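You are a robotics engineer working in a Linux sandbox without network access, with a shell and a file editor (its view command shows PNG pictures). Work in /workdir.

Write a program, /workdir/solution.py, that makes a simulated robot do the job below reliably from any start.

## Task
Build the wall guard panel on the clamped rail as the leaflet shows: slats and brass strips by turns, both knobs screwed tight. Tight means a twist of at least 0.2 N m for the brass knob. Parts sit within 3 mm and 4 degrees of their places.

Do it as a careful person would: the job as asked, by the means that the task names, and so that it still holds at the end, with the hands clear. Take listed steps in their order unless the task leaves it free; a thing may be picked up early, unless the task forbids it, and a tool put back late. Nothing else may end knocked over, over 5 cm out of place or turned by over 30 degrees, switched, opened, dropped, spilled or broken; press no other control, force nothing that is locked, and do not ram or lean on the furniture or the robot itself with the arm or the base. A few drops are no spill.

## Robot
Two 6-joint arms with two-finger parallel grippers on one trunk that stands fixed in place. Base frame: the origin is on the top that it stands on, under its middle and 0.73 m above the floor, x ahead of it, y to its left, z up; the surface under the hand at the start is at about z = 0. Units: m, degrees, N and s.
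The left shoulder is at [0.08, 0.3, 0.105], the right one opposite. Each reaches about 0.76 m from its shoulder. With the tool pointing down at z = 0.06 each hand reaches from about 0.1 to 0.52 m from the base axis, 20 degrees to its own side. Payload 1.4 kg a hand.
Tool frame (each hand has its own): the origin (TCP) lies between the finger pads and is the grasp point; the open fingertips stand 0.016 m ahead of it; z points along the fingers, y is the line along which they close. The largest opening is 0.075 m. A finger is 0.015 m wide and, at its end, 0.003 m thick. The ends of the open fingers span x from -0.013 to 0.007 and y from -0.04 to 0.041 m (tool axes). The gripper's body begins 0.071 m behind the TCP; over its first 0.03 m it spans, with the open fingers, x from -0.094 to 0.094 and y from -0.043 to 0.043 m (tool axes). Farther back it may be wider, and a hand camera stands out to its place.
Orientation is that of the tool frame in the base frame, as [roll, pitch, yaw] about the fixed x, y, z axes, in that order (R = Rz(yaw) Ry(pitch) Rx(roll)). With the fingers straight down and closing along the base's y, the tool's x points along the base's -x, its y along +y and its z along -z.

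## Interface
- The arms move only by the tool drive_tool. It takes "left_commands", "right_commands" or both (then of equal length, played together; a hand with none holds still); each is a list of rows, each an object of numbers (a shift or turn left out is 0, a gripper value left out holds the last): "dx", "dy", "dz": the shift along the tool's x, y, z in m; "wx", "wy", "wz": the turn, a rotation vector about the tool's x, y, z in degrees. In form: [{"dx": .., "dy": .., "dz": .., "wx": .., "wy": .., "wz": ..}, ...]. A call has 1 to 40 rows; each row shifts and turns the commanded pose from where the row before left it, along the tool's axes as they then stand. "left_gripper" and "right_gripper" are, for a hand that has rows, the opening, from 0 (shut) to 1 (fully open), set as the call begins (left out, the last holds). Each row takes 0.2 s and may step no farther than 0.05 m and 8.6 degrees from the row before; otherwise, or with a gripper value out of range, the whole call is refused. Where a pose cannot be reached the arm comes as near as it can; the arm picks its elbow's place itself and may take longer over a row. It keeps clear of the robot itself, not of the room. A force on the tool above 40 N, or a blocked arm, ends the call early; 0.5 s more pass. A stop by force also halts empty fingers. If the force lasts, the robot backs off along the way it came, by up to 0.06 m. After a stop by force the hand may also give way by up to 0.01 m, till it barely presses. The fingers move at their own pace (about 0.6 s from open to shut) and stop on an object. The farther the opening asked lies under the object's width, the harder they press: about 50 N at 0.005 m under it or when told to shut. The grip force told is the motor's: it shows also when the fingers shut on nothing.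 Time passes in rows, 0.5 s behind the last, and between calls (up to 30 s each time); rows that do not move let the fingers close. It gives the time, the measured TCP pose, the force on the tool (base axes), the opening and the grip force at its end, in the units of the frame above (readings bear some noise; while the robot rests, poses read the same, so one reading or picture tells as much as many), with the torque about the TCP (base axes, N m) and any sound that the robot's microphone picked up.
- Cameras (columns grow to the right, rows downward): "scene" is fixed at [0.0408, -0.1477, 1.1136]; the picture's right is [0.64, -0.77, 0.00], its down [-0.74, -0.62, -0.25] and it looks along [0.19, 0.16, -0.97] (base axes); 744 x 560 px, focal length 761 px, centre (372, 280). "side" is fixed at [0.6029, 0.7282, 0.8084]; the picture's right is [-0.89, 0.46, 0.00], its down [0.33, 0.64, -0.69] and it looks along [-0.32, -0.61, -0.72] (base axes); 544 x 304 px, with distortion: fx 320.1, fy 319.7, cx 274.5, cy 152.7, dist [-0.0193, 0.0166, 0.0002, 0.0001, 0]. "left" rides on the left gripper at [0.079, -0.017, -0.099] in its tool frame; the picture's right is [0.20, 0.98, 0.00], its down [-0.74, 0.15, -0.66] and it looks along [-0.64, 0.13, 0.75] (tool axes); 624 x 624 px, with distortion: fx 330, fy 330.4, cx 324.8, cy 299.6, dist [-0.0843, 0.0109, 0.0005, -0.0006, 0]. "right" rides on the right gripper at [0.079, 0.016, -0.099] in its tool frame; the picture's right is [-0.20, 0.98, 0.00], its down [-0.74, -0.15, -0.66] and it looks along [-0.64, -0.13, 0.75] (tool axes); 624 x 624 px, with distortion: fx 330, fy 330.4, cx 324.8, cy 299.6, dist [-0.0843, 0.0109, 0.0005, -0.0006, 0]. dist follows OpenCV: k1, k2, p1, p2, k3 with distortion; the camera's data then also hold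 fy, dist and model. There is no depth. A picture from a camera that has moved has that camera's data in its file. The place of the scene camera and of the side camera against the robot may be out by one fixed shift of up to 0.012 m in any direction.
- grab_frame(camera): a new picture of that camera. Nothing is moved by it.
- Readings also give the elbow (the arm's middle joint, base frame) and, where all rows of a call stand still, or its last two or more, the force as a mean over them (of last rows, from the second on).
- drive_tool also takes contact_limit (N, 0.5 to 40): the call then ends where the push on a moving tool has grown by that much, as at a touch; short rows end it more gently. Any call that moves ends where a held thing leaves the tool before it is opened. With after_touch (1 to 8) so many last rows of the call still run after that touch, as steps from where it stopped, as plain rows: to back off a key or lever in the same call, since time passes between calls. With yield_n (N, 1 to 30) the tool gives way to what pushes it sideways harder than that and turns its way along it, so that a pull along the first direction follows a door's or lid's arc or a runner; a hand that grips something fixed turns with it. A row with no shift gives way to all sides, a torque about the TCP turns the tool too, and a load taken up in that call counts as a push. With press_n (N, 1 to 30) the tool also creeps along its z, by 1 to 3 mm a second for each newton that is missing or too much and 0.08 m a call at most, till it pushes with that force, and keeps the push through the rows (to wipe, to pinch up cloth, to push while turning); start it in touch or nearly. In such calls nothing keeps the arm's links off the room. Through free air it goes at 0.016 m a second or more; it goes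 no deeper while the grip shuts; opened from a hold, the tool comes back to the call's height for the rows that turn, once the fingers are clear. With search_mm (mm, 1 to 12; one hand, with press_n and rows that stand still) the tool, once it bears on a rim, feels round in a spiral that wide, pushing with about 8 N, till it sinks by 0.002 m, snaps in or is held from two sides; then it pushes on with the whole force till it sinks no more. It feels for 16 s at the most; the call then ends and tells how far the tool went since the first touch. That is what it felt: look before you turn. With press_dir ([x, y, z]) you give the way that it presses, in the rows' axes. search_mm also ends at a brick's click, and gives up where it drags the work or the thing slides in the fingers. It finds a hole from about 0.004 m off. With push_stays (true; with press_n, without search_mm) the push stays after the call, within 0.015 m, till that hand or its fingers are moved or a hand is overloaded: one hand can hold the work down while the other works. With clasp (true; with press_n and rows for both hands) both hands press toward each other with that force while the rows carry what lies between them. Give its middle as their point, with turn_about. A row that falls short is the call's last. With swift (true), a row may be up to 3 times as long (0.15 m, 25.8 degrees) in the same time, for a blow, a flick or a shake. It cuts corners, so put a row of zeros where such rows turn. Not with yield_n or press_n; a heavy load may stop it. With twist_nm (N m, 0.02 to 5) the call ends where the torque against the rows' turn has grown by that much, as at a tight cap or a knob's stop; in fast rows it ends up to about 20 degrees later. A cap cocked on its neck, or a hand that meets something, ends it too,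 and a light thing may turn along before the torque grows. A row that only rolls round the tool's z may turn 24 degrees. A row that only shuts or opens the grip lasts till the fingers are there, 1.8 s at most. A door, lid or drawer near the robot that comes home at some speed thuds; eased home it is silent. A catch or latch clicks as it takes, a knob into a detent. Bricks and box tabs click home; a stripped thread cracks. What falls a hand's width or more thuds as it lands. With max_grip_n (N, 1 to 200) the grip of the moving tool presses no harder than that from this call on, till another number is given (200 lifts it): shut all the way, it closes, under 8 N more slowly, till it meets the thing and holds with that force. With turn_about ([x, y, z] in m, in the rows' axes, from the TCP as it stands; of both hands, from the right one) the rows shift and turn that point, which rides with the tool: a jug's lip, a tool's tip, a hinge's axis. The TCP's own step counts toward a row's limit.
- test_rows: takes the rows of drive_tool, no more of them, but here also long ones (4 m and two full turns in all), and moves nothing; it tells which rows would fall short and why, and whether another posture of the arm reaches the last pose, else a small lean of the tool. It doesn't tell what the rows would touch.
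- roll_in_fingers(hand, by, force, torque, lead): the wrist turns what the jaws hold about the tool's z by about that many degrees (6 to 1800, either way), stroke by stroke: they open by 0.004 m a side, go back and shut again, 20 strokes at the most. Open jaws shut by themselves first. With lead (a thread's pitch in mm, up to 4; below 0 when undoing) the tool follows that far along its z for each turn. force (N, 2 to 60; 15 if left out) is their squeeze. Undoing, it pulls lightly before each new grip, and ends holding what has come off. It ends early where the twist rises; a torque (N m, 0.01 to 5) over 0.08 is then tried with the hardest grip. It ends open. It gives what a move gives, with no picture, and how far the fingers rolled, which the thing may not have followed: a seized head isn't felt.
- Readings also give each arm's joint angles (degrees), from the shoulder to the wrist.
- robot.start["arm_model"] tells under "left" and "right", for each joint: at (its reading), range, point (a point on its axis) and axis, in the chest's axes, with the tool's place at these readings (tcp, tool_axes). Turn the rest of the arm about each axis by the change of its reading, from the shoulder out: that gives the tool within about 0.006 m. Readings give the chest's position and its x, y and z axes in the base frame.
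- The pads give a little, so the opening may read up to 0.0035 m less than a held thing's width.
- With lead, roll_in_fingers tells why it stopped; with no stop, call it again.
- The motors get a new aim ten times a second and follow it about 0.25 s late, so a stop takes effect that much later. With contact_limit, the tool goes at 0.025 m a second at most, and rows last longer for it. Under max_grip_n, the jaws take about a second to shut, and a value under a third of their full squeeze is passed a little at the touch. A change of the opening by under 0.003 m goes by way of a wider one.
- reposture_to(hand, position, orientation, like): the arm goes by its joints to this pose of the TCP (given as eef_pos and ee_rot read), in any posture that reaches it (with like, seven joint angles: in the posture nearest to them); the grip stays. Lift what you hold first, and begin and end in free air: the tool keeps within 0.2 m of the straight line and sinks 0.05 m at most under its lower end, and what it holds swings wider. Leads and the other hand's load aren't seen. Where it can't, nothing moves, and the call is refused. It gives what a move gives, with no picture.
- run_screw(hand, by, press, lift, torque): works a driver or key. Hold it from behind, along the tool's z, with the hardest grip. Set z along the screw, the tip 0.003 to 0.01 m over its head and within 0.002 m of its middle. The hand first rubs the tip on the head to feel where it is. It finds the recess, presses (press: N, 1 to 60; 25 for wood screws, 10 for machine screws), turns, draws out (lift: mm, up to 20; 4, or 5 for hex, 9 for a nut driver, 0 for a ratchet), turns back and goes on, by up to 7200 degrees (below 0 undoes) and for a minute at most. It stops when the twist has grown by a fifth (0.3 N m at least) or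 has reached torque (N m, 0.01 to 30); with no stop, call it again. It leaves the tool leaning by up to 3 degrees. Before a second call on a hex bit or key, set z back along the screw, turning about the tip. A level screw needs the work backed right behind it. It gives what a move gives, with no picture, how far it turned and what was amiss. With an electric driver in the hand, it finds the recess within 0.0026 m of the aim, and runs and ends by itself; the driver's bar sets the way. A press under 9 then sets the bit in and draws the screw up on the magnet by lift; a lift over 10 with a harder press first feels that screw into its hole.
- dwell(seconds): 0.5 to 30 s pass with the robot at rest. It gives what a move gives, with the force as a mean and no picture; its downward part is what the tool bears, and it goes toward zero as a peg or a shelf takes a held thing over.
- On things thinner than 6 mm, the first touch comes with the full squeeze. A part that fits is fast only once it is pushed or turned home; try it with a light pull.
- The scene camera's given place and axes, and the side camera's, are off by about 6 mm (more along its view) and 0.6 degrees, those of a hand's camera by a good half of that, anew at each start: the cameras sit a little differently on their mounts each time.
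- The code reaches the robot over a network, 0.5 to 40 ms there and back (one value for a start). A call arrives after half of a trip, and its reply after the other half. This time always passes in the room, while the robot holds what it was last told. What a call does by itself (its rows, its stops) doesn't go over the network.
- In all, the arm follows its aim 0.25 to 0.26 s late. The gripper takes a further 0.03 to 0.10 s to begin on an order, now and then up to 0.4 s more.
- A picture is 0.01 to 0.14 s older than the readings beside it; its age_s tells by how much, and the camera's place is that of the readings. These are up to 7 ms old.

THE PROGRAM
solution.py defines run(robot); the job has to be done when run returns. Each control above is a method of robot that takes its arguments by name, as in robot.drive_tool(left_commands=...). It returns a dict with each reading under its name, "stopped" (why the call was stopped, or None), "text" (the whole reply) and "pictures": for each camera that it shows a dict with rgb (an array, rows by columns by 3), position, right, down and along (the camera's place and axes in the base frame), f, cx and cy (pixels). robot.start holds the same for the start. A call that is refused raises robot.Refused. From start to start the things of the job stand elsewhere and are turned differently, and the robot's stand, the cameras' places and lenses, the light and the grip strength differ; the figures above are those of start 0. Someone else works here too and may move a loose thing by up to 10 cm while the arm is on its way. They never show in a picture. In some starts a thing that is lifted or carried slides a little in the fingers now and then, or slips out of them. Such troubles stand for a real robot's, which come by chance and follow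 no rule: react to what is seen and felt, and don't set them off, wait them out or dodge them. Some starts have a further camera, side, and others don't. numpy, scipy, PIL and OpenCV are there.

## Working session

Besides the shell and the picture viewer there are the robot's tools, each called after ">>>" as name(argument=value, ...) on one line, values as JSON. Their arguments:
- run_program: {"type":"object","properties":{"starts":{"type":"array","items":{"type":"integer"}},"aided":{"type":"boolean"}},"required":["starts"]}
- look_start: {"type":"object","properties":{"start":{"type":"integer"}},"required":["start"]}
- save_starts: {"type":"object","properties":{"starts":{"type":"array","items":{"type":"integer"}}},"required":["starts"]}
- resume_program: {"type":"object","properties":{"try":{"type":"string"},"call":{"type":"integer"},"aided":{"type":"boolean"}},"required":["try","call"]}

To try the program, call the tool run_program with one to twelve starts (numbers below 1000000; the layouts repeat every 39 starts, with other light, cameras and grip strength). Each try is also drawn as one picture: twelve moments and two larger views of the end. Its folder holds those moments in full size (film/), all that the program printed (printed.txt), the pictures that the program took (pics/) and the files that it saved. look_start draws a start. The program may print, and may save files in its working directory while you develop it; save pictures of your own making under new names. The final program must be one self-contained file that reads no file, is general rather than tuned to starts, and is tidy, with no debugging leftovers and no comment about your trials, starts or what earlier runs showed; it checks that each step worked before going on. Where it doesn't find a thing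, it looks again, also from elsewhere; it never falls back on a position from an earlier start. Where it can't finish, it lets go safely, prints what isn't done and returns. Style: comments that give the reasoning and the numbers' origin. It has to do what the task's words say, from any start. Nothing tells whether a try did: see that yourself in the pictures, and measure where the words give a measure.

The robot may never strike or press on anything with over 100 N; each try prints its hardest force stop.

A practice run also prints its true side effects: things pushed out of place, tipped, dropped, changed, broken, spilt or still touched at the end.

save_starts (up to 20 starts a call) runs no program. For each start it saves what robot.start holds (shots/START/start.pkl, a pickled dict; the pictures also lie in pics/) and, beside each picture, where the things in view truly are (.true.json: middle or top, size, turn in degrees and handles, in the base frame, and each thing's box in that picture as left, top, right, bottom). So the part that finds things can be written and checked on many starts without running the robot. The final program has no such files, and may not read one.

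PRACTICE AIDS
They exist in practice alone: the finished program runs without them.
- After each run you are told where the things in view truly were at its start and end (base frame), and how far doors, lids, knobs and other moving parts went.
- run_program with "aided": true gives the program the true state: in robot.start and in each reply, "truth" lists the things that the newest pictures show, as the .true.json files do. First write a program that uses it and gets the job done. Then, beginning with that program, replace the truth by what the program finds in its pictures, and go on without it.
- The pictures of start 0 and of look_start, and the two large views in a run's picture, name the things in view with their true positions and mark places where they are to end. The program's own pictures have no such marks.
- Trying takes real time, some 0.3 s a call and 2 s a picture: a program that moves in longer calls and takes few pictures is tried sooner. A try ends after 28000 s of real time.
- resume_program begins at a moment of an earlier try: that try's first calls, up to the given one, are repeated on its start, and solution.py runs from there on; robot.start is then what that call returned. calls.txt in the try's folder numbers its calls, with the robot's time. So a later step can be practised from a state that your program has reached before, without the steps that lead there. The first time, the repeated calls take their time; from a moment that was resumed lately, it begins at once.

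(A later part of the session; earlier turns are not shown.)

```bash
cd /workdir && cat src/30_vision.py src/35_search.py
```

```text
# --------------------------------------------------------------------------------------- vision

def camera_pose(picture):
    axes = np.array([picture['right'], picture['down'], picture['along']]).T
    return pose(Rotation.from_matrix(axes).as_matrix(), picture['position'])


class Camera:
    """A fixed camera. Its errors (here: of its pose) are learnt from the pictures."""

    def __init__(self, name, picture):
        self.name, self.given = name, camera_pose(picture)
        self.errors = np.zeros(6)
        self.doubt = spread(0.8 * DEG, 12 * MM)     # the data sheet's 0.6 degrees, 6 and 12 mm

    def scatter(self, slopes):
        """Covariance of a picture's pose about what a perfect calibration would say."""
        return spread(0.01 * DEG, 0.1 * MM)

    def locate(self, given, errors):
        """Where the camera truly is when its place is given so."""
        return nudge(given, errors)


class View:
    """A picture and the pose that it was taken from."""

    def __init__(self, camera, picture, robot_balls=None):
        self.camera, self.rgb, self.given = camera, picture['rgb'], camera_pose(picture)
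        self.size = np.array(self.rgb.shape[1::-1])
        self.focal = np.array([picture['f'], picture.get('fy', picture['f'])])
        self.centre = np.array([picture['cx'], picture['cy']]) - 0.5
        self.dist = np.array(picture.get('dist', np.zeros(5)), float)
        self.predict()
        self.T = self.expected
        self.hide(robot_balls)

    def predict(self):
        """The pose that the calibration expects, and how it depends on the camera's errors."""
        errors = self.camera.errors
        self.expected = self.camera.locate(self.given, errors)
        self.slopes = np.array([offset(self.camera.locate(self.given, errors + step), self.expected)
                                for step in 1e-5 * np.eye(len(errors))]).T / 1e-5

    def hide(self, balls):
        """Depth map (at a quarter of the size) of the robot, which is given as balls x, y, z, radius."""
        self.robot_depth = np.full(self.size[::-1] // 4 + 1, 9, 'f4')
        if balls is None:
            return
        centres = apply(inv(self.T), balls[:, :3])
        first = unit(np.cross(centres, [0.3, 1, 0]))
        second = unit(np.cross(centres, first))
        angles = np.linspace(0, 2 * np.pi, 10, endpoint=False)[:, None, None]
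        rims = centres + (balls[:, 3:] + MM) * 1.05 * (np.cos(angles) * first + np.sin(angles) * second)
        outlines = np.clip(self.pixel(rims) / 4, -999, 999).astype(np.int32)
        for k in np.argsort(-centres[:, 2]):
            if centres[k, 2] > max(0.02, 0.5 * norm(centres[k]) - balls[k, 3]) and rims[:, k, 2].min() > 0:
                cv2.fillConvexPoly(self.robot_depth, outlines[:, k].copy(), centres[k, 2])

    def pixel(self, points):
        """Pixels of points in the camera's frame."""
        xy = points[..., :2] / np.maximum(points[..., 2:], MM)
        x, y, (k1, k2, p1, p2) = xy[..., 0], xy[..., 1], self.dist[:4]
        r2 = np.minimum(x * x + y * y, 3)
        skew = np.stack([2 * p1 * x * y + p2 * (r2 + 2 * x * x), p1 * (r2 + 2 * y * y) + 2 * p2 * x * y], -1)
        return (xy * (1 + k1 * r2 + k2 * r2 * r2)[..., None] + skew) * self.focal + self.centre

    def shows(self, points):
        """Pixels of points in the camera's frame, and which are in the picture and not behind the robot."""
        pixels = self.pixel(points)
        inner = np.clip(pixels, 3, self.size - 4)
        cell = inner.astype(int) // 4
        depth = points[..., 2]
        return pixels, (inner == pixels).all(-1) & (depth > 0.02) & (depth < self.robot_depth[cell[..., 1], cell[..., 0]])


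def cast(view, bodies, xy):
    """Follows rays (x/z, y/z) to the bodies or the table: depth, material, normal and body (-1: table)."""
    rays = np.c_[xy, np.ones(len(xy))]
    depth = view.T[2, 3] / np.maximum(-rays @ view.T[2, :3], 0.01)
    material, owner = np.full(len(rays), PLAIN), np.full(len(rays), -1)
    normal = np.tile([0, 0, 1.0], (len(rays), 1))

    def passing(among, corners):
        if corners[:, 2].min() < 5 * MM:
            return among if corners[:, 2].max() > 5 * MM else among[:0]
        flat, x, y = corners[:, :2] / corners[:, 2:], xy[among, 0], xy[among, 1]
        low, high = flat.min(0), flat.max(0)
        return among[(x > low[0]) & (x < high[0]) & (y > low[1]) & (y < high[1])]

    for k, body in enumerate(bodies):
        seen = inv(view.T) @ body.T
        near, eye = passing(np.arange(len(rays)), apply(seen, body.kind.corners)), inv(seen)
        for piece in body.kind.pieces if len(near) else ():
            i = passing(near, apply(seen, piece.corners))
            if len(i):
                reach, facing = piece.hit(eye[:3, 3], rays[i] @ seen[:3, :3])
                first = reach < depth[i]
                i = i[first]
                depth[i], material[i], owner[i] = reach[first], piece.material, k
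                normal[i] = facing[first] @ body.T[:3, :3].T
    return depth, material, normal, owner


class Edges:
    """Points on those edges of the wanted bodies that a view should show, a few pixels apart."""

    def __init__(self, view, wanted, bodies, spacing=4):
        to_camera, eye = inv(view.T), view.T[None, :3, 3]
        lines, owner = [], []
        for body in wanted:
            origin = apply(inv(body.T), eye)[0]
            lines.append(apply(to_camera @ body.T, np.concatenate([p.outline(origin) for p in body.kind.pieces])))
            owner.append(np.full(len(lines[-1]), bodies.index(body)))
        lines, owner = np.concatenate(lines), np.concatenate(owner)

        depth = np.maximum(lines[..., 2], 0.03)
        length = norm(np.diff(lines[..., :2] / depth[..., None], axis=1)[:, 0]) * view.focal[0]
        count = np.where(length > 1.5, np.clip(np.round(length / spacing), 1, 200), 0).astype(int)
        line = np.repeat(np.arange(len(lines)), count)
        share = (np.arange(len(line)) - (np.cumsum(count) - count)[line] + 0.5) / count[line]
        share = share * depth[line, 0] / (share * depth[line, 0] + (1 - share) * depth[line, 1])
        along = lines[line, 1] - lines[line, 0]
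        points = lines[line, 0] + share[:, None] * along
        pixels, shown = view.shows(points)
        points, along, pixels, owner = points[shown], along[shown], pixels[shown], owner[line[shown]]

        # A ray to either side tells whether the edge is hidden, and what differs across it.
        xy = points[:, :2] / points[:, 2:]
        aside = unit((along[:, :2] - xy * along[:, 2:])[:, ::-1] * [-1, 1]) * 0.8 / view.focal[0]
        depth, material, normal, met = (a.reshape(2, len(xy), *a.shape[1:])
                                        for a in cast(view, bodies, np.r_[xy - aside, xy + aside]))
        slack = 0.5 * MM + 4 * points[:, 2] / view.focal[0]
        keep = (depth.min(0) > points[:, 2] - slack) & ((met == owner) & (np.abs(depth - points[:, 2]) < slack)).any(0)
        keep &= ((material[0] != material[1]) | ((normal[0] * normal[1]).sum(1) < 0.8) | (met[0] != met[1])
                 | (np.abs(depth[0] - depth[1]) > 2 * slack))
        points, along = points[keep], along[keep]

        self.view, self.owner, self.pixels = view, owner[keep], pixels[keep]
        self.points = apply(view.T, points)
        self.warmer = np.sign(WARMTH[material[1]] - WARMTH[material[0]])[keep]    # the more coloured side
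        self.across = unit((view.pixel(points + 1e-3 * along) - self.pixels)[:, ::-1] * [-1, 1])
        self.gain = np.stack([((view.pixel(points + step) - self.pixels) * self.across).sum(1)
                              for step in 1e-5 * np.eye(3)], 1) @ view.T[:3, :3].T / 1e-5

    def slopes(self, origin):
        """Pixels across the edges for a change of the points' pose about the origin(s)."""
        return np.c_[np.cross(self.points - origin, self.gain), self.gain]

    def likeness(self, moves, blur):
        """For each of many rigid moves of the points: how well the outlines then follow the change of colour."""
        colour = cv2.resize(self.view.rgb, None, fx=0.5, fy=0.5, interpolation=cv2.INTER_AREA).astype('f4')
        tint = cv2.GaussianBlur((colour[..., 0] - colour[..., 2]) / (colour.mean(2) + 12), (0, 0), blur / 2)
        rise = np.dstack([cv2.Sobel(tint, -1, 1, 0), cv2.Sobel(tint, -1, 0, 1)]) * blur / 4
        used = self.warmer != 0
        if not used.any():
            return np.zeros(len(moves))
        spots = self.view.pixel(apply(inv(self.view.T) @ moves, self.points[used])) / 2 - 0.25
        rise = cv2.remap(rise, np.clip(spots, -9, 9999).astype('f4'), None, cv2.INTER_LINEAR)
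        return np.tanh((rise * self.across[used]).sum(-1) * self.warmer[used] * 3).sum(1)

    def strength(self, reach):
        """How much the picture looks like these edges, at every half pixel up to reach to both sides."""
        image = cv2.GaussianBlur(self.view.rgb.astype('f4'), (0, 0), 0.7)
        steps = np.arange(-reach - 1, reach + 1.1, 0.5)
        spots = (self.pixels[:, None] + steps[:, None] * self.across[:, None]).astype('f4')
        along = (1.5 * self.across[:, None, ::-1] * [1, -1]).astype('f4')
        colour = sum(cv2.remap(image, spots + k * along, None, cv2.INTER_LINEAR, borderMode=cv2.BORDER_REPLICATE)
                     for k in (-1, 0, 1)) / 3
        red, green, blue = colour[..., 0], colour[..., 1], colour[..., 2]
        light = (red + green + blue) / 3 + 12        # the 12 keeps the grain of dark places down
        level = cv2.blur(light, (9, 1))[:, 2:-2]
        bright, warm, hue, tint = (a[:, 4:] - a[:, :-4] for a in
                                   (light, red - blue, green - (red + blue) / 2, (red - blue) / light))
        coloured = warm ** 2 + 2 * hue ** 2
        # An outline against the table must get warmer towards the part; a shadow's edge does not.
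        outline = np.sqrt(bright ** 2 / 4 + coloured) * np.clip(self.warmer[:, None] * tint / 0.08, 0, 1)
        return np.where(self.warmer[:, None] != 0, outline, 0.8 * np.sqrt(bright ** 2 + coloured)) / level

    def candidates(self, reach):
        """For each point, the five best edges in the picture: their distance in pixels and their weight."""
        if not len(self.pixels):
            return np.zeros((0, 5)), np.zeros((0, 5))
        strength = self.strength(reach)
        before, here, after = strength[:, :-2], strength[:, 1:-1], strength[:, 2:]
        peak = (here > before) & (here >= after) & (here > 0.035)
        place = (np.arange(1, strength.shape[1] - 1) / 2 - reach
                 + peak * (before - after) / 4 / np.minimum(before - 2 * here + after, -1e-6))
        weight = peak * here / (here + 0.12) * np.sqrt(here / (strength.max(1, keepdims=True) + 1e-6))
        best = np.argsort(-weight, 1)[:, :5]
        return np.take_along_axis(place, best, 1), np.take_along_axis(weight, best, 1)


def views_doubt(views):
    """Joint covariance of the views' poses: views of one camera share its calibration errors."""
    shared = np.block([[a.slopes @ a.camera.doubt @ b.slopes.T if a.camera is b.camera else np.zeros((6, 6))
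                        for b in views] for a in views])
    return shared + linalg.block_diag(*[view.camera.scatter(view.slopes) for view in views])


def align(views, loose, bodies, reaches, marks=(), steady=False):
    """Moves the loose bodies ({body: covariance of its pose}) and, unless steady, the views until edges
    and pictures agree. Marks are bodies that stay put and help to place the views. Each round looks
    so many pixels to both sides. Returns the covariance of the result, views first."""
    moving = list(views) + list(loose)
    anchors = np.array([view.T if steady else view.expected for view in views] + [body.T for body in loose])
    prior = linalg.block_diag(1e12 * np.eye(6 * len(views)) if steady else np.linalg.inv(views_doubt(views)),
                              *[np.linalg.inv(doubt) for doubt in loose.values()])
    slots = np.array([moving.index(body) if body in loose else -1 for body in bodies])
    origins = np.array([body.T[:3, 3] for body in bodies])
    for reach in reaches:
        values, columns, found = [], [], []
        for k, view in enumerate(views):
            edges = Edges(view, list(loose) + list(marks), bodies)
            slot = slots[edges.owner, None]
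            values.append(np.c_[-edges.slopes(view.T[:3, 3]), edges.slopes(origins[edges.owner]) * (slot >= 0)])
            columns.append(np.c_[np.full_like(slot, 6 * k) + np.arange(6), 6 * np.maximum(slot, 0) + np.arange(6)])
            found.append(edges.candidates(reach))
        place, weight = (np.concatenate(a) for a in zip(*found))
        slopes = sparse.csr_matrix((np.concatenate(values).ravel(), np.concatenate(columns).ravel(),
                                    12 * np.arange(len(place) + 1)), (len(place), len(prior)))
        moved, change = offset(np.array([m.T for m in moving]), anchors).ravel(), np.zeros(len(prior))
        # Each point is drawn to its candidates by how near they are, with a pull that narrows step by step.
        for width in np.geomspace(0.45 * reach, max(0.5, 0.1 * reach), 8):
            miss = place - (slopes @ change)[:, None]
            pull = weight * np.exp(-0.5 * (miss / width) ** 2)
            scale = 1 / (pull.sum(1) + 0.2) / (1 + width ** 2) / 3      # neighbours err alike: a third each
            normal = prior + (slopes.T @ sparse.diags(scale * pull.sum(1)) @ slopes).toarray()
            change += np.linalg.solve(normal, slopes.T @ (scale * (pull * miss).sum(1)) - prior @ (moved + change))
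        for thing, step in zip(moving, change.reshape(-1, 6)):
            thing.T = nudge(thing.T, step)
    return np.linalg.inv(normal)


def learn(views, left_over=None):
    """Puts the aligned views' departure from their expected poses down to the cameras' errors. Given the
    covariance that the alignment left over, the calibration also becomes that much surer."""
    doubt = views_doubt(views)
    surprise = np.concatenate([offset(view.T, view.expected) for view in views])
    for camera in {view.camera for view in views}:
        slopes = np.concatenate([view.slopes if view.camera is camera else np.zeros((6, len(camera.errors)))
                                 for view in views])
        gain = np.linalg.solve(doubt, slopes @ camera.doubt).T
        camera.errors = camera.errors + gain @ surprise
        if left_over is not None:
            camera.doubt = camera.doubt - gain @ (doubt - left_over[:len(doubt), :len(doubt)]) @ gain.T
    for view in views:
        view.predict()


def climb(score, doubt, blurs, count=600):
    """Cross-entropy search for the best scoring change, starting from draws with the given covariance."""
    best = np.zeros(len(doubt))
    for blur in blurs:
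        draws = RANDOM.multivariate_normal(best, doubt, count, method='cholesky')
        elite = draws[np.argsort(-score(draws, blur))[:count // 12]]
        best, doubt = elite.mean(0), 0.8 * np.cov(elite.T) + 0.3 * doubt
    return best


def find_jig(views):
    """Tries the clamped rail all over the part of the table that both arms reach."""
    jig = Body(JIG, shift(0.38, -0.04))
    edges = [Edges(view, [jig], [jig], spacing=8) for view in views]
    places = grid(np.arange(0.25, 0.52, 0.006), np.arange(-0.26, 0.22, 0.006), np.array([-4, 0, 4]) * DEG)
    poses = shift(places[:, 0], places[:, 1]) @ spin('z', places[:, 2])
    scores = np.concatenate([sum(e.likeness(some @ inv(jig.T), 3) for e in edges) for some in np.array_split(poses, 10)])
    jig.T = poses[scores.argmax()]
    return jig


def aim_roughly(views, jig):
    """Brings the views of one uncalibrated camera near enough to their true poses for align to take over.
    All of them share the same few errors, so a chance match in one of them does not win."""
    edges = [Edges(view, [jig], [jig], spacing=10) for view in views]
    doubt = views[0].camera.doubt.copy()
    doubt[3:5, 3:5] += np.eye(2) * (10 * MM) ** 2        # the rail's place is as yet only roughly known

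    def score(errors, blur):
        return sum(e.likeness(e.view.T @ inv(nudge(e.view.expected, errors @ e.view.slopes.T)), blur) for e in edges)

    errors = climb(score, doubt, np.geomspace(9, 2.5, 12))
    for view in views:
        view.T = nudge(view.expected, view.slopes @ errors)


# -------------------------------------------------------------------------------- finding parts

def colour_maps(view, jig):
    """For each pixel: how surely it is teak, how surely brass, and whether it counts."""
    image = cv2.GaussianBlur(view.rgb.astype('f4'), (0, 0), 0.8) + 1
    # The bare table makes up the greyer half of what lies around the rail, and gives the colour cast.
    table = grid(np.arange(-0.35, 0.1, 0.01), np.arange(-0.44, 0.44, 0.01), [0])
    pixels, shown = view.shows(apply(inv(view.T) @ jig.T, table))
    if shown.sum() > 50:
        samples = image[tuple(pixels[shown].round().astype(int).T[::-1])]
        samples = samples / samples.mean(1, keepdims=True)
        tint = samples[:, 0] - samples[:, 2]
        image /= np.median(samples[tint <= np.percentile(tint, 70)], 0)
    red, green, blue = np.moveaxis(image / (image.mean(2, keepdims=True) + 12), 2, 0)
    # Table, paper and the tan racks have a hue of 0 +- 0.012 on this scale, teak -0.075 and brass +0.11.
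    hue = green - (red + blue) / 2 - 0.055 * (red - blue)
    coloured = np.clip((red - blue - 0.1) / 0.25, 0, 1)
    maps = np.dstack([coloured * np.clip((-hue - 0.01) / 0.03, 0, 1), coloured * np.clip((hue - 0.015) / 0.04, 0, 1),
                      np.ones_like(hue)])
    maps[0, 0] = 0
    return maps


class Cloud:
    """The space over the bench as cubes; those that look like teak or brass from every side are filled."""

    STEP = 3 * MM

    def __init__(self, views, jig):
        self.views, self.maps = views, [colour_maps(view, jig) for view in views]
        self.low = jig.T[:3, 3] + [-0.42, -0.47, self.STEP / 2]
        self.shape = (np.array([0.72, 0.98, 0.17]) / self.STEP).astype(int)
        cells = np.indices(self.shape, 'i2').reshape(3, -1).T
        self.cells = np.concatenate([self.carve(some) for some in np.array_split(cells, 30)])
        self.points = self.low + self.STEP * self.cells
        self.spots = [self.project(view, self.points) for view in views]
        self.free = np.ones(len(self.cells), bool)
        self.filled, brass = self.vote()
        self.shares = {TEAK: 1 - brass, BRASS: brass}

    @staticmethod
    def project(view, points):
        """Index of each point's pixel; that of the first pixel, which says nothing, where it is not shown."""
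        pixels, shown = view.shows(apply(inv(view.T), points))
        return (pixels.round() @ [1, view.size[0]] * shown).astype('i4')

    def carve(self, cells):
        votes = np.zeros((len(cells), 3), 'f4')
        for view, maps in zip(self.views, self.maps):
            votes += maps.reshape(-1, 3)[self.project(view, self.low + self.STEP * cells)]
            alive = votes[:, 0] + votes[:, 1] > 0.6 * votes[:, 2] - 1.5
            cells, votes = cells[alive], votes[alive]
        return cells[votes[:, 0] + votes[:, 1] > 0.45 * votes[:, 2] + 0.5]

    def vote(self):
        """How surely each cube is filled, and how surely with brass."""
        teak, brass, seen = sum(maps.reshape(-1, 3)[spots] for maps, spots in zip(self.maps, self.spots)).T
        return (np.clip(((teak + brass) / (seen + 0.8) - 0.45) / 0.35, 0, 1),
                np.clip(2 * brass / (teak + brass + 1e-6) - 0.5, 0, 1))

    def remove(self, body):
        """Empties the body's place; the pixels that it covers now speak less for anything else."""
        self.free &= body.distance(self.points) > 2.5 * MM
        for view, maps in zip(self.views, self.maps):
            for piece in body.kind.pieces:
                corners = apply(inv(view.T) @ body.T, piece.corners)
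                if piece.material in (TEAK, BRASS) and corners[:, 2].min() > 0.02:
                    outline = cv2.convexHull(view.pixel(corners).clip(-3000, 3000).round().astype('i4'))
                    cv2.fillConvexPoly(maps, outline, 0)
                    cv2.polylines(maps, [outline], True, 0, 3)

    def field(self, material, but):
        """The cubes' filling with this material, but for the places of some bodies."""
        filled = (0.6 * self.filled + 0.4 * self.vote()[0]) * self.free * self.shares[material]
        for body in but:
            filled *= body.distance(self.points) > 2.5 * MM
        field = np.zeros(self.shape, 'f4')
        field[tuple(self.cells.T)] = filled
        return field

    def at(self, field, points):
        spots = np.moveaxis((points - self.low) / self.STEP, -1, 0)
        return ndimage.map_coordinates(field, spots, order=1, mode='grid-constant')

    def fit(self, field, kind, poses):
        """How well the kind's inside is filled at these poses, and a shell around it empty."""
        inside = grid(*[np.linspace(-1, 1, 16 if half > 0.05 else 3) * (half - 2.5 * MM) for half in kind.half])
        shell = np.concatenate([np.where(np.arange(3) == axis, side * (kind.half + 4 * MM), inside)
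                                [side * inside[:, axis] > kind.half[axis] - 3 * MM] for axis in range(3) for side in (1, -1)])
        ends = shell[np.abs(shell).max(1) > kind.half.max() + MM]
        filling = [self.at(field, apply(poses, points)).mean(-1) for points in (inside, shell, ends)]
        return filling[0] - 0.4 * filling[1] - 0.15 * filling[2]

    def best(self, kind, but):
        """The pose at which the kind fits the cloud best, or None."""
        field = self.field(kind.material, but)
        core = ndimage.uniform_filter(field, int(2 * kind.half.min() / self.STEP) - 1)
        filled = self.points[core[tuple(self.cells.T)] > 0.5]
        if len(filled) < 20:
            return None
        if kind is KNOB:
            # The nuts of the neighbouring job look alike; they stand 0.48 m to the left of the rail.
            places = filled[RANDOM.integers(len(filled), size=6000)]
            places[:, 1] = np.minimum(places[:, 1], self.low[1] + 0.47 + 0.4)
            poses = pose(np.eye(3), places)
        else:
            # Two filled cubes nearly a part's length apart propose its axis.
            a, b = filled[RANDOM.integers(len(filled), size=(2, 600000))]
            apart = np.abs(norm(b - a) / kind.half.max() - 1.75) < 0.25
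            a, b = a[apart], b[apart]
            if not len(a):
                return None
            joined = self.at(core, np.linspace(a, b, 12)).mean(0)
            a, b = (ends[np.argsort(-joined)[:150]] for ends in (a, b))
            axis = unit(b - a)
            level = unit(np.cross([1e-6, 0, 1], axis))
            poses = pose(np.stack([axis, level, np.cross(axis, level)], -1), (a + b) / 2)
            rolls = spin('x', np.arange(0, 180, 22.5) * DEG) @ spin('y', 90 * DEG) if kind is STILE else spin('x', np.r_[0, 90 * DEG])
            poses = (poses[:, None] @ rolls).reshape(-1, 4, 4)
        start = poses[self.fit(field, kind, poses).argmax()]
        doubt = Body(kind, start).doubt(3 * MM, 0.1 * kind.half.clip(0.02))
        T = nudge(start, climb(lambda draws, _: self.fit(field, kind, nudge(start, draws)), doubt, range(8), 150))
        return T if self.fit(field, kind, T) > 0.25 else None


def agreement(views, body, bodies):
    """Of the body's edge points that the views should show: how many they do show, and how many there are."""
    shown = total = 0
    for view in views:
        place, weight = Edges(view, [body], bodies).candidates(3)
        shown += np.minimum((weight * np.exp(-0.5 * place ** 2)).max(1, initial=0) / 0.2, 1).sum()
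        total += len(place)
    return shown, total


def guesses(kind, T):
    """The ways in which a part can rest that the cloud cannot tell apart."""
    if kind is KNOB:
        return [pose(np.eye(3), T[:3, 3])]
    if kind is STILE:
        if abs(T[2, 2]) > 0.97:
            T = shift(T[0, 3], T[1, 3], np.clip(T[2, 3], 0.076, 0.082) if T[2, 3] < 0.095 else T[2, 3])
        return T @ spin('z', np.arange(0, 360, 30) * DEG)
    level = unit(np.cross([1e-6, 0, 1], T[:3, 0]))
    upright = pose(np.stack([T[:3, 0], level, np.cross(T[:3, 0], level)], -1), T[:3, 3])
    return [upright, upright @ spin('x', 90 * DEG)]


def settle(views, body, bodies):
    """Gives the body the best of its guesses after aligning each. Returns the share of its edges that are seen."""
    views = sorted(views, key=lambda view: -len(Edges(view, [body], bodies).points))[:10]
    results = []
    for T in guesses(body.kind, body.T):
        body.T = T
        align(views, {body: body.doubt(3 * MM, 3 * MM)}, bodies, (8, 5, 3), steady=True)
        shown, total = agreement(views, body, bodies)
        results.append((shown / (total + 10), len(results), body.T))
    share, _, body.T = max(results)
    body.share=share; body.all=[round(r[0],2) for r in results]
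    return share


def find_parts(views, jig, known, wanted):
    """Finds the wanted parts ({kind: count}) among the known bodies, the large ones first. Returns them,
    and the places that looked like a missing part but whose edges did not bear that out."""
    cloud, found, doubtful = Cloud(views, jig), [], []
    for body in known:
        cloud.remove(body)
    for kind in (RAIL, STILE, SLAT, STRIP, KNOB):
        missing, rejected = wanted.get(kind, 0), []
        while missing and len(rejected) < 4 and (T := cloud.best(kind, rejected)) is not None:
            body = Body(kind, T)
            if settle(views, body, known + found + [body]) > 0.74:
                cloud.remove(body)
                found.append(body)
                missing -= 1
            else:
                rejected.append(Body(kind, T))
        doubtful += rejected[:missing]
    return found, doubtful
```

```bash
cd /workdir && cat src/40_arm.py src/50_space.py src/55_plan.py
```

```text
# ----------------------------------------------------------------------------------------- arms
# Joints, alike for both arms: swing about z; shoulder, elbow and wrist pitch; wrist yaw; roll.
# Lengths and ranges are those of robot.start["arm_model"].

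LOWEST = np.array([-148, -88, 2, -88, -88, -118]) * DEG
HIGHEST = np.array([148, 118, 175, 88, 88, 118]) * DEG
SHOULDER, UPPER_ARM, FOREARM, ELBOW_CRANK, WRIST = 0.02, 0.264, 0.245, 0.06, 0.074
TOOL = shift(0.044, 0, 0.1663)      # the grasp point from the wrist's centre: it is off the roll axis
FULL_OPENING = 0.075


def links(q):
    """Poses of upper arm, forearm, wrist and tool, from the arm's mount."""
    upper = spin('z', q[..., 0]) @ shift(SHOULDER) @ spin('y', q[..., 1])
    fore = upper @ shift(z=UPPER_ARM) @ spin('y', q[..., 2])
    wrist = fore @ shift(-ELBOW_CRANK, 0, FOREARM) @ spin('y', q[..., 3])
    tool = wrist @ shift(z=WRIST) @ spin('x', q[..., 4]) @ spin('z', q[..., 5]) @ TOOL
    return np.stack([upper, fore, wrist, tool], -3)


def joints(T):
    """Joint angles for tool poses seen from the mount (elbow up); nan where the arm is too short."""
    centre = (T @ inv(TOOL))[..., :3, 3]
    swing = np.arctan2(centre[..., 1], centre[..., 0])
    axes = spin('z', -swing) @ T
    pitch = np.arctan2(axes[..., 0, 2], axes[..., 2, 2])
    out = np.hypot(centre[..., 0], centre[..., 1]) - SHOULDER - WRIST * np.sin(pitch)
    up = centre[..., 2] - WRIST * np.cos(pitch)
    fore = np.hypot(FOREARM, ELBOW_CRANK)
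    cosine = (out ** 2 + up ** 2 - UPPER_ARM ** 2 - fore ** 2) / (2 * UPPER_ARM * fore)
    bend = np.arccos(np.where(np.abs(cosine) < 1, cosine, np.nan))
    shoulder = np.arctan2(out, up) - np.arctan2(fore * np.sin(bend), UPPER_ARM + fore * np.cos(bend))
    elbow = bend + np.arctan2(ELBOW_CRANK, FOREARM)
    return np.stack([swing, shoulder, elbow, (pitch - shoulder - elbow + np.pi) % (2 * np.pi) - np.pi,
                     -np.arcsin(np.clip(axes[..., 1, 2], -1, 1)), np.arctan2(axes[..., 1, 0], axes[..., 1, 1])], -1)


def sag(q):
    """What the joints give beyond their readings under the arm's weight: the shoulder and the wrist's yaw
    fall through their play, and the wrist bends. Torques (N m) are estimates from the links' sizes; play
    and give were measured with the hand cameras."""
    fore = q[..., 1] + q[..., 2]
    hand = fore + q[..., 3]
    yaw = 0.48 * np.sin(q[..., 4]) * np.cos(hand)
    wrist = (1.07 + 0.48 * np.cos(q[..., 4])) * np.sin(hand) - 0.23 * np.cos(hand)
    elbow = wrist + 4.93 * np.sin(fore) - 1.44 * np.cos(fore)
    shoulder = elbow + 8.5 * np.sin(q[..., 1])
    return DEG * np.stack([0 * yaw, 0.3 * np.tanh(shoulder / 0.2) + 0.02 * shoulder, 0.02 * elbow, 0.2 * wrist,
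                           0.1 * np.tanh(yaw / 0.05) + 0.2 * yaw, 0 * yaw], -1)


def leeway(q):
    """How far the joints are from their ends; the elbow also from the stretched arm (14 degrees)."""
    room = np.minimum(np.minimum(q - LOWEST, HIGHEST - q).min(-1), (q[..., 2] - 24 * DEG) / 2)
    return np.nan_to_num(room, nan=-1)


def row_of_balls(start, end, radius, count):
    return np.c_[np.linspace(start, end, count), np.full(count, radius)] * MM


def carry(T, balls):
    centres = apply(T, balls[:, :3])
    return np.concatenate([centres, np.broadcast_to(balls[:, 3:], centres.shape[:-1] + (1,))], -1)


def finger_balls():
    """One finger with its pad at y = 0: a wedge that widens and thickens towards the gripper's body."""
    rows = []
    for z, back, radius in ((13.5, -8, 2), (10, -10, 2), (5, -12, 2.5), (-1, -15, 3), (-8, -18, 4), (-17, -23, 5.5),
                            (-28, -28, 7), (-42, -34, 9), (-58, -40, 12)):
        front = 9 - radius
        rows.append(row_of_balls((back, radius, z), (front, radius, z), radius, int((front - back) / 1.7 / radius) + 2))
    return np.concatenate(rows)


# The arm as balls (x, y, z, radius) in the frames of its links, drawn over pictures of it with some room.
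ARM_BALLS = [row_of_balls((0, 0, 60), (0, 0, 264), 48, 6),
             np.r_[row_of_balls((0, 0, 0), (-55, 0, 45), 50, 3), row_of_balls((-60, 0, 90), (-60, 0, 245), 42, 5)],
             np.r_[row_of_balls((-55, 0, 20), (-55, 0, 74), 42, 3), row_of_balls((0, 0, 30), (0, 0, 74), 40, 2)]]
HAND_BALLS = np.concatenate([row_of_balls((x, -y, -86), (x, y, -86), 19, 5) for x, y in ((-18, 34), (-44, 42), (-72, 34))]
                            + [row_of_balls((-44, 0, -115), (-44, 0, -166), 36, 3)])
FINGER_BALLS = finger_balls()
COLUMN_BALLS = np.concatenate([row_of_balls((60, y, 30), (60, y, 105), 55, 3) for y in (300, -300)])
FEET = [Body(furniture('foot', ((-38, 38), (-102, 102), (0, 12))), shift(0.06, y)) for y in (0.3, -0.3)]
MAST_BALLS = np.r_[row_of_balls((0, 0, 0), (0, 0, 0), 58, 1), row_of_balls((0, 0, 50), (0, 0, 500), 28, 19)]


class HandCamera(Camera):
    """A camera on a gripper. Its errors are the whole arm's: of the arm's mount (6), of the joints' zeros (6)
    and of its own seat on the gripper (6)."""

    def __init__(self, name, picture, mount, tool):
        super().__init__(name, picture)
        self.mount, self.seat, self.sample = mount, inv(tool) @ self.given, picture
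        self.errors = np.zeros(18)
        # Wrist zeros make up most of the data sheet's 2 to 6 degrees.
        self.doubt = linalg.block_diag(spread(0.8 * DEG, 8 * MM), spread(0.6 * DEG, 2.5 * DEG), spread(0.4 * DEG, 4 * MM))

    def scatter(self, slopes):
        """Play in the joints, most of it in those that no weight holds to one side."""
        play = slopes[:, 6:12] * np.array([0.13, 0.05, 0.05, 0.05, 0.08, 0.1]) * DEG
        return play @ play.T + spread(0.07 * DEG, 0.4 * MM)

    def true_seat(self, errors):
        return nudge(self.seat, errors[12:])

    def blank_view(self, hand):
        """A view that only serves to tell what would be shown past these balls (in the tool's frame)."""
        view = View(self, self.sample)
        view.T = self.true_seat(self.errors)
        view.hide(hand)
        return view

    def locate(self, given, errors):
        q = joints(inv(self.mount) @ given @ inv(self.seat))
        return nudge(self.mount, errors[:6]) @ links(q + sag(q) + errors[6:12])[3] @ self.true_seat(errors)


class Arm:
    """One arm. Joint angles are always as read; poses are true ones, as far as the calibration goes."""

    FRICTION = np.array([0.2, 0.3, 0.3, 0.35, 0.3, 0.27]) * DEG     # how far a moving joint trails its aim

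    def __init__(self, robot, name):
        self.robot, self.name, self.side = robot, name, 1 if name == 'left' else -1
        self.mount = shift(0.06, 0.3 * self.side, 0.105)
        self.read(robot.start)
        self.camera = HandCamera(name, robot.start['pictures'][name], self.mount, self.reading)
        self.aim = self.reading         # the pose that the motors were last told
        self.load = None                # the part in the fingers
        self.hold = np.eye(4)           # its pose in the tool's frame
        self.droop = np.zeros(6)        # what the aim must lead the joints by against the weight
        self.drag = np.zeros(6)         # which way each joint last moved, from -1 to 1

    def read(self, reply):
        angles = Rotation.from_euler('xyz', reply[self.name + '_ee_rot'], degrees=True)
        self.locate(pose(angles.as_matrix(), reply[self.name + '_eef_pos']))
        self.opening = reply[self.name + '_grip_width']
        self.reply = reply

    def locate(self, reading):
        self.reading, self.q = reading, joints(inv(self.mount) @ reading)

    def links(self, q):
        return nudge(self.mount, self.camera.errors[:6]) @ links(q + sag(q) + self.camera.errors[6:12])

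    def tool(self, q=None):
        return self.links(self.q if q is None else q)[..., 3, :, :]

    def solve(self, T):
        q = joints(inv(nudge(self.mount, self.camera.errors[:6])) @ T) - self.camera.errors[6:12]
        return q - sag(q)

    def mirror(self, degrees):
        """A posture that is given for the left arm."""
        return np.array(degrees) * DEG * [self.side, 1, 1, 1, self.side, self.side]

    def hand(self, T, opening):
        """Balls that cover the gripper at the tool's pose(s): both fingers, its body, and the camera on its stalk."""
        lens = self.camera.true_seat(self.camera.errors)
        middle = (lens[:3, 3] - 11 * MM * lens[:3, 2]) / MM
        balls = np.r_[FINGER_BALLS, FINGER_BALLS * [1, -1, 1, 1], HAND_BALLS,
                      row_of_balls((-5, 0, -120), middle, 7, 9), row_of_balls(middle, middle, 15, 1)]
        apart = np.repeat([0.5, -0.5, 0], [len(FINGER_BALLS), len(FINGER_BALLS), len(HAND_BALLS) + 10])
        balls = carry(T, balls)
        balls[..., :3] += (np.asarray(opening)[..., None] * T[..., :3, 1])[..., None, :] * apart[:, None]
        return balls

    def balls(self, q=None, opening=None):
        """Balls that cover the whole arm, from the shoulder out."""
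        frames = self.links(self.q if q is None else q)
        return np.concatenate([carry(frames[..., k, :, :], balls) for k, balls in enumerate(ARM_BALLS)]
                              + [self.hand(frames[..., 3, :, :], self.opening if opening is None else opening)], -2)

    def drive(self, aims, **options):
        """Sends the motors through these joint angles, one row each. Returns why it stopped short, or None."""
        poses = self.mount @ links(np.array(aims))[:, 3]
        for first in range(0, len(poses), 40):
            batch = poses[first:first + 40]
            changes = offset(inv(np.r_[[self.aim], batch[:-1]]) @ batch, np.eye(4)) / [DEG, DEG, DEG, 1, 1, 1]
            rows = [dict(zip(('wx', 'wy', 'wz', 'dx', 'dy', 'dz'), change.tolist())) for change in changes]
            reply = self.robot.drive_tool(**{self.name + '_commands': rows}, **options)
            self.read(reply)
            self.aim = self.reading if reply['stopped'] else batch[-1]
            if reply['stopped']:
                return reply['stopped']
        return None

    def aimed(self):
        return joints(inv(self.mount) @ self.aim)

    def follow(self, way, speed, free=True):
        """Goes through these joint angles with the tool at that speed (m/s) at most. The aim leads each joint by
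        its friction and its droop. After a free move, what is still amiss is put down to the droop."""
        start = self.q
        way = np.r_[[start], way]
        fine = np.concatenate([way[:1]] + [np.linspace(a, b, int(np.abs(b - a).max() / (0.5 * DEG)) + 2)[1:]
                                           for a, b in zip(way, way[1:])])
        aims = [self.aimed()]
        for before, q in zip(fine, fine[1:]):
            self.drag = np.clip(self.drag + (q - before) / (0.06 * DEG), -1, 1)
            aims.append(q + self.droop + self.FRICTION * self.drag)
        aims = np.array(aims)
        poses = links(aims)[:, 3]
        change = offset(poses[1:], poses[:-1])
        # A row lasts 0.2 s and may hold 0.05 m and 8.6 degrees.
        turn = np.maximum(norm(change[:, :3]), np.abs(np.diff(aims, axis=0)).max(1))
        clock = np.r_[0, np.cumsum(np.maximum(norm(change[:, 3:]) / (0.2 * speed), turn / min(speed, 8 * DEG)) + 1e-9)]
        ticks = np.r_[np.linspace(0, clock[-1], int(clock[-1]) + 2)[1:], clock[-1]]
        stopped = self.drive(np.stack([np.interp(ticks, clock, angles) for angles in aims.T], 1))
        if stopped:
            raise Setback(f'the {self.name} arm was stopped: {stopped}')
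        if free:
            self.droop = np.clip(self.droop + way[-1] - self.q, -2.5 * DEG, 2.5 * DEG)

    def glide(self, poses, speed=0.06, free=True):
        """Takes the tool through these poses on straight lines. Returns how far it ends from the last."""
        poses = [self.tool()] + list(poses)
        way = self.solve(np.concatenate([between(a, b) for a, b in zip(poses, poses[1:])]))
        if leeway(way).min() < -2 * DEG:
            raise Setback(f'the {self.name} arm cannot reach that far')
        self.follow(way, speed, free)
        return offset(self.tool(), poses[-1])

    def home_in(self, T, point=np.zeros(3), within=0.5 * MM):
        """Repeats a free move until this point of the tool's frame is where the pose T puts it."""
        for _ in range(5):
            self.glide([T])
            if norm(apply(self.tool(), point[None]) - apply(T, point[None])) < within:
                return

    def grip(self, opening, force=200):
        """Sets the fingers; the arm's aim stays."""
        reply = self.robot.drive_tool(**{self.name + '_commands': [{'dx': 0.0}] * 2, self.name + '_gripper': opening / FULL_OPENING},
                                      max_grip_n=force)
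        self.read(reply)
        if reply['stopped']:
            self.aim = self.reading


# ----------------------------------------------------------------------------------- free space

FAR = 0.03      # gaps wider than this are all the same
ARM_COUNT, FINGER_COUNT = sum(map(len, ARM_BALLS)), 2 * len(FINGER_BALLS)
SEEN_BY_ITSELF = slice(ARM_COUNT, -10)      # the balls of an arm that can show in its own camera


def gaps_around(balls, bodies, others=()):
    """How far each of the balls is from the nearest of the bodies and of the other balls."""
    flat = balls.reshape(-1, 4)
    gaps = np.full(len(flat), FAR)
    low, high = ((flat[:, :3] + side * (flat[:, 3:] + FAR)).T.copy() for side in (-1, 1))
    lowest, highest = low.min(1, initial=9), high.max(1, initial=-9)

    def near(corners):
        start, end = corners.min(0), corners.max(0)
        if (start > highest).any() or (end < lowest).any():
            return ()
        i = np.nonzero((low[2] < end[2]) & (low[1] < end[1]) & (high[1] > start[1]))[0]
        return i[(low[0, i] < end[0]) & (high[0, i] > start[0]) & (high[2, i] > start[2])]

    for body in bodies:
        for box, corners in zip(body.kind.boxes, apply(body.T, body.kind.box_corners)):
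            if len(i := near(corners)):
                local = (flat[i, :3] - body.T[:3, 3]) @ body.T[:3, :3]
                gaps[i] = np.minimum(gaps[i], box_distance(local, box) - flat[i, 3])
    for first in range(0, len(others), 19):
        some = others[first:first + 19]
        if len(i := near(np.r_[some[:, :3] - some[:, 3:], some[:, :3] + some[:, 3:]])):
            gaps[i] = np.minimum(gaps[i], (cdist(flat[i, :3], some[:, :3]) - some[:, 3]).min(1) - flat[i, 3])
    return gaps.reshape(balls.shape[:-1])


class Space:
    """What one arm has to keep clear of: these bodies and balls, and the robot's own fixed parts."""

    def __init__(self, arm, bodies, balls=np.zeros((0, 4))):
        self.arm, self.bodies, self.balls = arm, bodies + FEET, np.r_[MAST_BALLS, balls]

    def clearance(self, q, opening, carried=np.zeros((0, 4))):
        """The least gap around the arm and the balls that it carries (in the tool's frame), in each posture.
        The fingers may come closer to things than the rest, whose shape is known less well."""
        balls = self.arm.balls(q, opening)
        balls[..., :ARM_COUNT, 3] += 3 * MM
        balls[..., ARM_COUNT + FINGER_COUNT:, 3] += 3 * MM
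        balls = np.concatenate([balls, carry(self.arm.tool(q), carried)], -2)
        hand, upper = balls[..., ARM_COUNT::2, :], balls[..., :len(ARM_BALLS[0]):2, :]
        own = norm(hand[..., None, :3] - upper[..., None, :, :3]) - hand[..., 3:] - upper[..., None, :, 3]
        return np.min([gaps_around(balls, self.bodies, self.balls).min(-1), own.min((-1, -2)),
                       gaps_around(hand, [], COLUMN_BALLS).min(-1)], 0)

    def way(self, goal, opening, carried=np.zeros((0, 4))):
        """Postures to pass on the way to the goal, with as wide a berth as can be had; None if there is no way."""
        ends = np.array([self.arm.q, goal])
        tips, gaps = self.arm.tool(ends)[:, :3, 3], self.clearance(ends, opening, carried)
        for berth, tries in ((25 * MM, 60), (14 * MM, 150), (7 * MM, 400)):
            def free(a, b):
                # No point of the arm moves more than about 10 mm from one check to the next.
                q = np.linspace(a, b, int(np.abs(b - a) @ [0.5, 0.45, 0.4, 0.25, 0.2, 0.15] / 0.012) + 2)
                # Near the two ends, the berth need be no wider than it is there.
                away = norm(self.arm.tool(q)[:, None, :3, 3] - tips)
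                needed = np.minimum(berth, (gaps - 1.5 * MM + 6 * berth * away).min(1))
                return all((self.clearance(q[some], opening, carried) > needed[some]).all()
                           for some in (slice(len(q) % 6 // 2, None, 6), slice(None)))

            way = connect(*ends, free, tries)
            if way is not None:
                return way[1:]
        return None


def random_postures(count):
    """Postures with the hand somewhere over the bench."""
    return RANDOM.uniform(np.array([-110, -65, 32, -70, -80, -112]) * DEG, np.array([110, 70, 150, 84, 80, 112]) * DEG,
                          (count, 6))


def connect(start, goal, free, tries):
    """Grows trees of free straight moves from both ends until they meet (RRT-Connect), then cuts corners."""
    if free(start, goal):
        return [start, goal]
    trees = [[start]], [[goal]]         # each branch is the whole way from its root
    for k in range(tries):
        near, far = trees[k % 2], trees[1 - k % 2]
        toward = random_postures(1)[0]
        if k % 4 < 2:                   # most ways lead up and over
            toward = 0.25 * toward + 0.75 * np.r_[near[0][0][0], np.array([-30, 85, 60]) * DEG, near[0][0][4:]]
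        branch = min(near, key=lambda way: norm(way[-1] - toward))
        step = branch[-1] + (toward - branch[-1]) * min(1, RANDOM.uniform(10, 50) * DEG / norm(toward - branch[-1]))
        if not free(branch[-1], step):
            continue
        near.append(branch + [step])
        other = min(far, key=lambda way: norm(way[-1] - step))
        if free(step, other[-1]):
            way = near[-1] + other[::-1] if k % 2 == 0 else other + near[-1][::-1]
            short = [0]
            while short[-1] < len(way) - 1:
                short.append(next(j for j in range(len(way) - 1, short[-1], -1)
                                  if j == short[-1] + 1 or free(way[short[-1]], way[j])))
            return [way[j] for j in short]
    return None


# ------------------------------------------------------------------------------ grasps and routes

ROD, ROD_TOP, FOOT, STILE_TOP, RAIL_TOP = 0.128, 0.2035, 0.022, 0.174, 0.192
GROOVE = 0.115                          # from the rail's middle to the bottom of a groove
PAD = grid(np.linspace(-9, 7, 5), [0], np.linspace(-9, 15, 9)) * MM      # points on a pad, in the tool's frame
HALF_TURNS = [np.eye(4)] + [spin(axis, np.pi) for axis in 'xyz']


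class Grasps:
    """All ways to take a kind of part across two of its faces: the tool's poses in the part's frame, the
    width between the pads, and a cost that grows as the hold gets weaker."""

    def __init__(self, kind, along, depths, weight):
        long = 2 if kind is KNOB else kind.half.argmax()
        axis, sides = np.eye(3)[long], np.delete(np.eye(3), long, 0)
        angle, lean, place, depth = grid(np.arange(0, 360, 15 if kind is KNOB else 90) * DEG,
                                         np.arange(0, 360, 6) * DEG, np.array(along) * MM, np.array(depths) * MM).T
        y = np.c_[np.cos(angle), np.sin(angle)] @ sides
        z = np.cos(lean)[:, None] * np.cross(axis, y) + np.sin(lean)[:, None] * axis
        # Depth is how far the fingertips, 16 mm ahead of the grasp point, pass the part's axis.
        self.poses = pose(np.stack([np.cross(y, z), y, z], -1), np.outer(place, axis)) @ shift(MM, 0, depth - 0.016)
        self.widths = np.full(len(y), 2 * kind.half[0]) if kind is KNOB else 2 * np.abs(y) @ kind.half
        pads = apply(self.poses, PAD)
        if kind is KNOB:                # the pads touch it along a line, below its dome
            touching = 3 * ((norm(pads[..., :2]) < 3 * MM) & (np.abs(pads[..., 2] + 3 * MM) < 7 * MM)).mean(1)
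        else:
            touching = (np.abs(pads) < kind.half).all(-1).mean(1)
        self.costs = 3 * (1 - np.minimum(touching, 0.7)) + weight * np.abs(place) + np.where(touching < 0.18, np.inf, 0)


# The farther from its middle a part is held, the more its weight twists it in the fingers; brass is heavy.
GRASPS = {STILE: Grasps(STILE, range(-60, 61, 15), (8, 12, 16), 12),
          SLAT: Grasps(SLAT, range(-80, 81, 8), (1, 3, 5, 7), 12),
          STRIP: Grasps(STRIP, range(-65, 66, 5), (0, 1.5, 3, 4.5, 6), 40),
          RAIL: Grasps(RAIL, range(-70, 71, 10), (3, 5, 7), 20),
          KNOB: Grasps(KNOB, (-6, -4, -2, 0), (3, 6), 0)}


class Route:
    """How a part is put down: its poses from the first, in free air, to the last, where it rests. It may be
    let go at any of the last few (slack) of them. Marks are the points of it that have to hit a hole."""

    def __init__(self, poses, marks=((0, 0, 0),), slack=1, builds=True):
        self.poses, self.marks, self.slack, self.builds = np.array(poses), np.array(marks, float), slack, builds


def stile_routes(jig, side):
    """Straight down the rod, the groove facing inward; a stile is the same either way up."""
    over_rod = jig.T @ shift(0, side * ROD) @ spin('z', -side * np.pi / 2) @ shift(3 * MM, 0, STILE.half[2])
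    heights = np.r_[ROD_TOP + 8 * MM, np.linspace(ROD_TOP - 12 * MM, FOOT, 5)]
    return [Route(over_rod @ shift(z=heights) @ flip, apply(flip, np.array([[-3 * MM, 0, -STILE.half[2]]])))
            for flip in HALF_TURNS[:2]]


def bar_routes(jig, kind, height, side):
    """A bar is only 2 mm shorter than the grooves are apart. So one end goes in first, with the bar 3.5 mm short
    of that groove's bottom; it is then pushed up to the bottom, which gives the other end all of the play."""
    def end_at(short, z, slope):
        return (jig.T @ shift(0, side * (GROOVE - short), z) @ spin('z', side * np.pi / 2) @ spin('y', slope)
                @ shift(-kind.half[0], 0, kind.half[2]))

    inside = max(STILE_TOP - 12 * MM, height)
    entry = [end_at(4.5 * MM, STILE_TOP + 5 * MM, 3 * DEG), end_at(4.5 * MM, inside + 4 * MM, 3 * DEG),
             end_at(-1.5 * MM, inside + 4 * MM, 3 * DEG), end_at(-1.5 * MM, inside + 4 * MM, 0)]
    lifts = np.r_[np.linspace(inside - height, 0.016, 4), 0.013, 0.01, 0.007, 0.004, 0].clip(0, inside - height)
    poses = np.array(entry + [end_at(MM, height + lift, 0) for lift in lifts])
    ends = np.array([[1, 0, -1], [-1, 0, -1]]) * kind.half
    return [Route(poses @ flip, apply(flip, ends), slack=6 if inside - height > 0.016 else 1) for flip in HALF_TURNS]


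def rail_routes(jig, side):
    """One hole after the other: the first rod then holds its end while the second hole is lined up."""
    def hole_at(z, slope):
        return (jig.T @ shift(0, side * ROD, z) @ spin('z', side * np.pi / 2) @ spin('y', slope)
                @ shift(-ROD, 0, RAIL.half[2]))

    poses = np.array([hole_at(ROD_TOP + 6 * MM, 3 * DEG), hole_at(ROD_TOP - 8 * MM, 3 * DEG),
                      hole_at(ROD_TOP - 9 * MM, 0), hole_at(STILE_TOP, 0)])
    holes = np.array([[ROD, 0, -RAIL.half[2]], [-ROD, 0, -RAIL.half[2]]])
    return [Route(poses @ flip, apply(flip, holes)) for flip in HALF_TURNS]


STROKE = 80 * DEG


def knob_routes(jig, side):
    """Onto the rod's tip, then down it while it is turned clockwise by one stroke."""
    on_rod = jig.T @ shift(0, side * ROD, KNOB.half[2])
    poses = shift(z=[ROD_TOP + 6 * MM, ROD_TOP, ROD_TOP, RAIL_TOP, RAIL_TOP]) @ spin('z', np.array([0, 0, -1, -0.5, 0]) * STROKE)
    return [Route(on_rod @ spin('z', turn) @ poses, [[0, 0, -KNOB.half[2]]]) for turn in np.arange(0, 360, 15) * DEG]


class Plan:
    """One arm takes one part with one grasp along one route, and lets go at the route's pose number last."""

    def __init__(self, cost, arm, part, index, opening, route, last):
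        self.cost, self.arm, self.part, self.opening, self.route, self.last = cost, arm, part, opening, route, last
        self.grasp, self.width = GRASPS[part.kind].poses[index], GRASPS[part.kind].widths[index]

    def postures(self):
        return self.arm.solve(np.r_[pick_poses(self.part.T @ self.grasp), self.route.poses[:self.last + 1] @ self.grasp])


def pick_poses(T):
    """The tool on its way in, at the part, and lifted."""
    return np.stack([T @ shift(z=-0.045), T @ shift(z=-0.02), T, shift(z=0.02) @ T, shift(z=0.045) @ T], -3)


def strain(room):
    """Cost of a posture near a joint's end, where there is little left for corrections."""
    return np.where(room > 2.5 * DEG, 2 * np.maximum(1 - room / (12 * DEG), 0) ** 2, np.inf)


def squeeze(gap):
    """Cost of a narrow gap."""
    return np.where(gap > 1.2 * MM, 2 * np.maximum(1 - gap / (5 * MM), 0) ** 2 + 0.5 * np.maximum(1 - gap / 0.015, 0), np.inf)


def best_plan(space, part, routes, bound):
    """The cheapest plan for this arm to bring the part along one of the routes, if one is below the bound."""
    arm, grasps, best = space.arm, GRASPS[part.kind], None
    usable = np.nonzero((grasps.costs < bound) & ((part.T @ grasps.poses)[:, 2, 2] < 0.1))[0]
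    usable = usable[leeway(arm.solve(part.T @ grasps.poses[usable])) > 0]
    picks = arm.solve(pick_poses(part.T @ grasps.poses[usable]))
    taking = grasps.costs[usable] + strain(leeway(picks).min(1))
    loose = [body for body in space.bodies if body.kind in KIT and not body.built]
    options = []
    for number, route in enumerate(routes):
        if gaps_around(carry(route.poses, ball_chain(part.kind)), loose).min() > 0:
            some = np.nonzero((taking < bound) & (leeway(arm.solve(route.poses[0] @ grasps.poses[usable])) > 0))[0]
            tools = route.poses @ grasps.poses[usable[some], None]
            costs = taking[some] + strain(leeway(arm.solve(tools)).min(1))
            # The camera is what most often is in the way, and is quickly checked.
            camera = carry(tools[:, :len(route.poses) - route.slack + 1], arm.hand(np.eye(4), 0)[-1:])
            costs[gaps_around(camera, space.bodies).min((1, 2)) < 3 * MM] = np.inf
            options += [(cost, k, number) for cost, k in zip(costs, some) if cost < bound]

    # Gaps take long to work out, so this goes from the cheapest on until the rest cannot win.
    options.sort()
    spares, picking = np.array([8, 4]) * MM, np.full((len(usable), 2), np.nan)
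    for first in range(0, min(len(options), 3000), 50):
        costs, some, numbers = map(np.array, zip(*options[first:first + 50]))
        if costs[0] >= bound:
            break
        new = np.unique(some[np.isnan(picking[some, 0])])
        for j, spare in enumerate(spares):
            picking[new, j] = 0.7 * j + squeeze(space.clearance(picks[new], grasps.widths[usable[new], None] + 2 * spare).min(1))
        costs = costs + picking[some].min(1)
        costs, some, numbers = (a[costs < bound] for a in (costs, some, numbers))
        if not len(costs):
            continue
        poses, slack = np.array([routes[number].poses for number in numbers]), routes[0].slack
        gaps = space.clearance(arm.solve(poses @ grasps.poses[usable[some], None]), grasps.widths[usable[some], None] + 8 * MM)
        falls = poses[..., 2, 3] - poses[:, -1:, 2, 3]
        totals = (costs[:, None] + squeeze(np.minimum.accumulate(gaps, 1)) + 100 * falls)[:, -slack:]
        if totals.min() < bound:
            bound, (i, j) = totals.min(), np.unravel_index(totals.argmin(), totals.shape)
            index = usable[some[i]]
            best = Plan(bound, arm, part, index, grasps.widths[index] + 2 * spares[picking[some[i]].argmin()],
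                        routes[numbers[i]], poses.shape[1] - slack + j)
    return best
```

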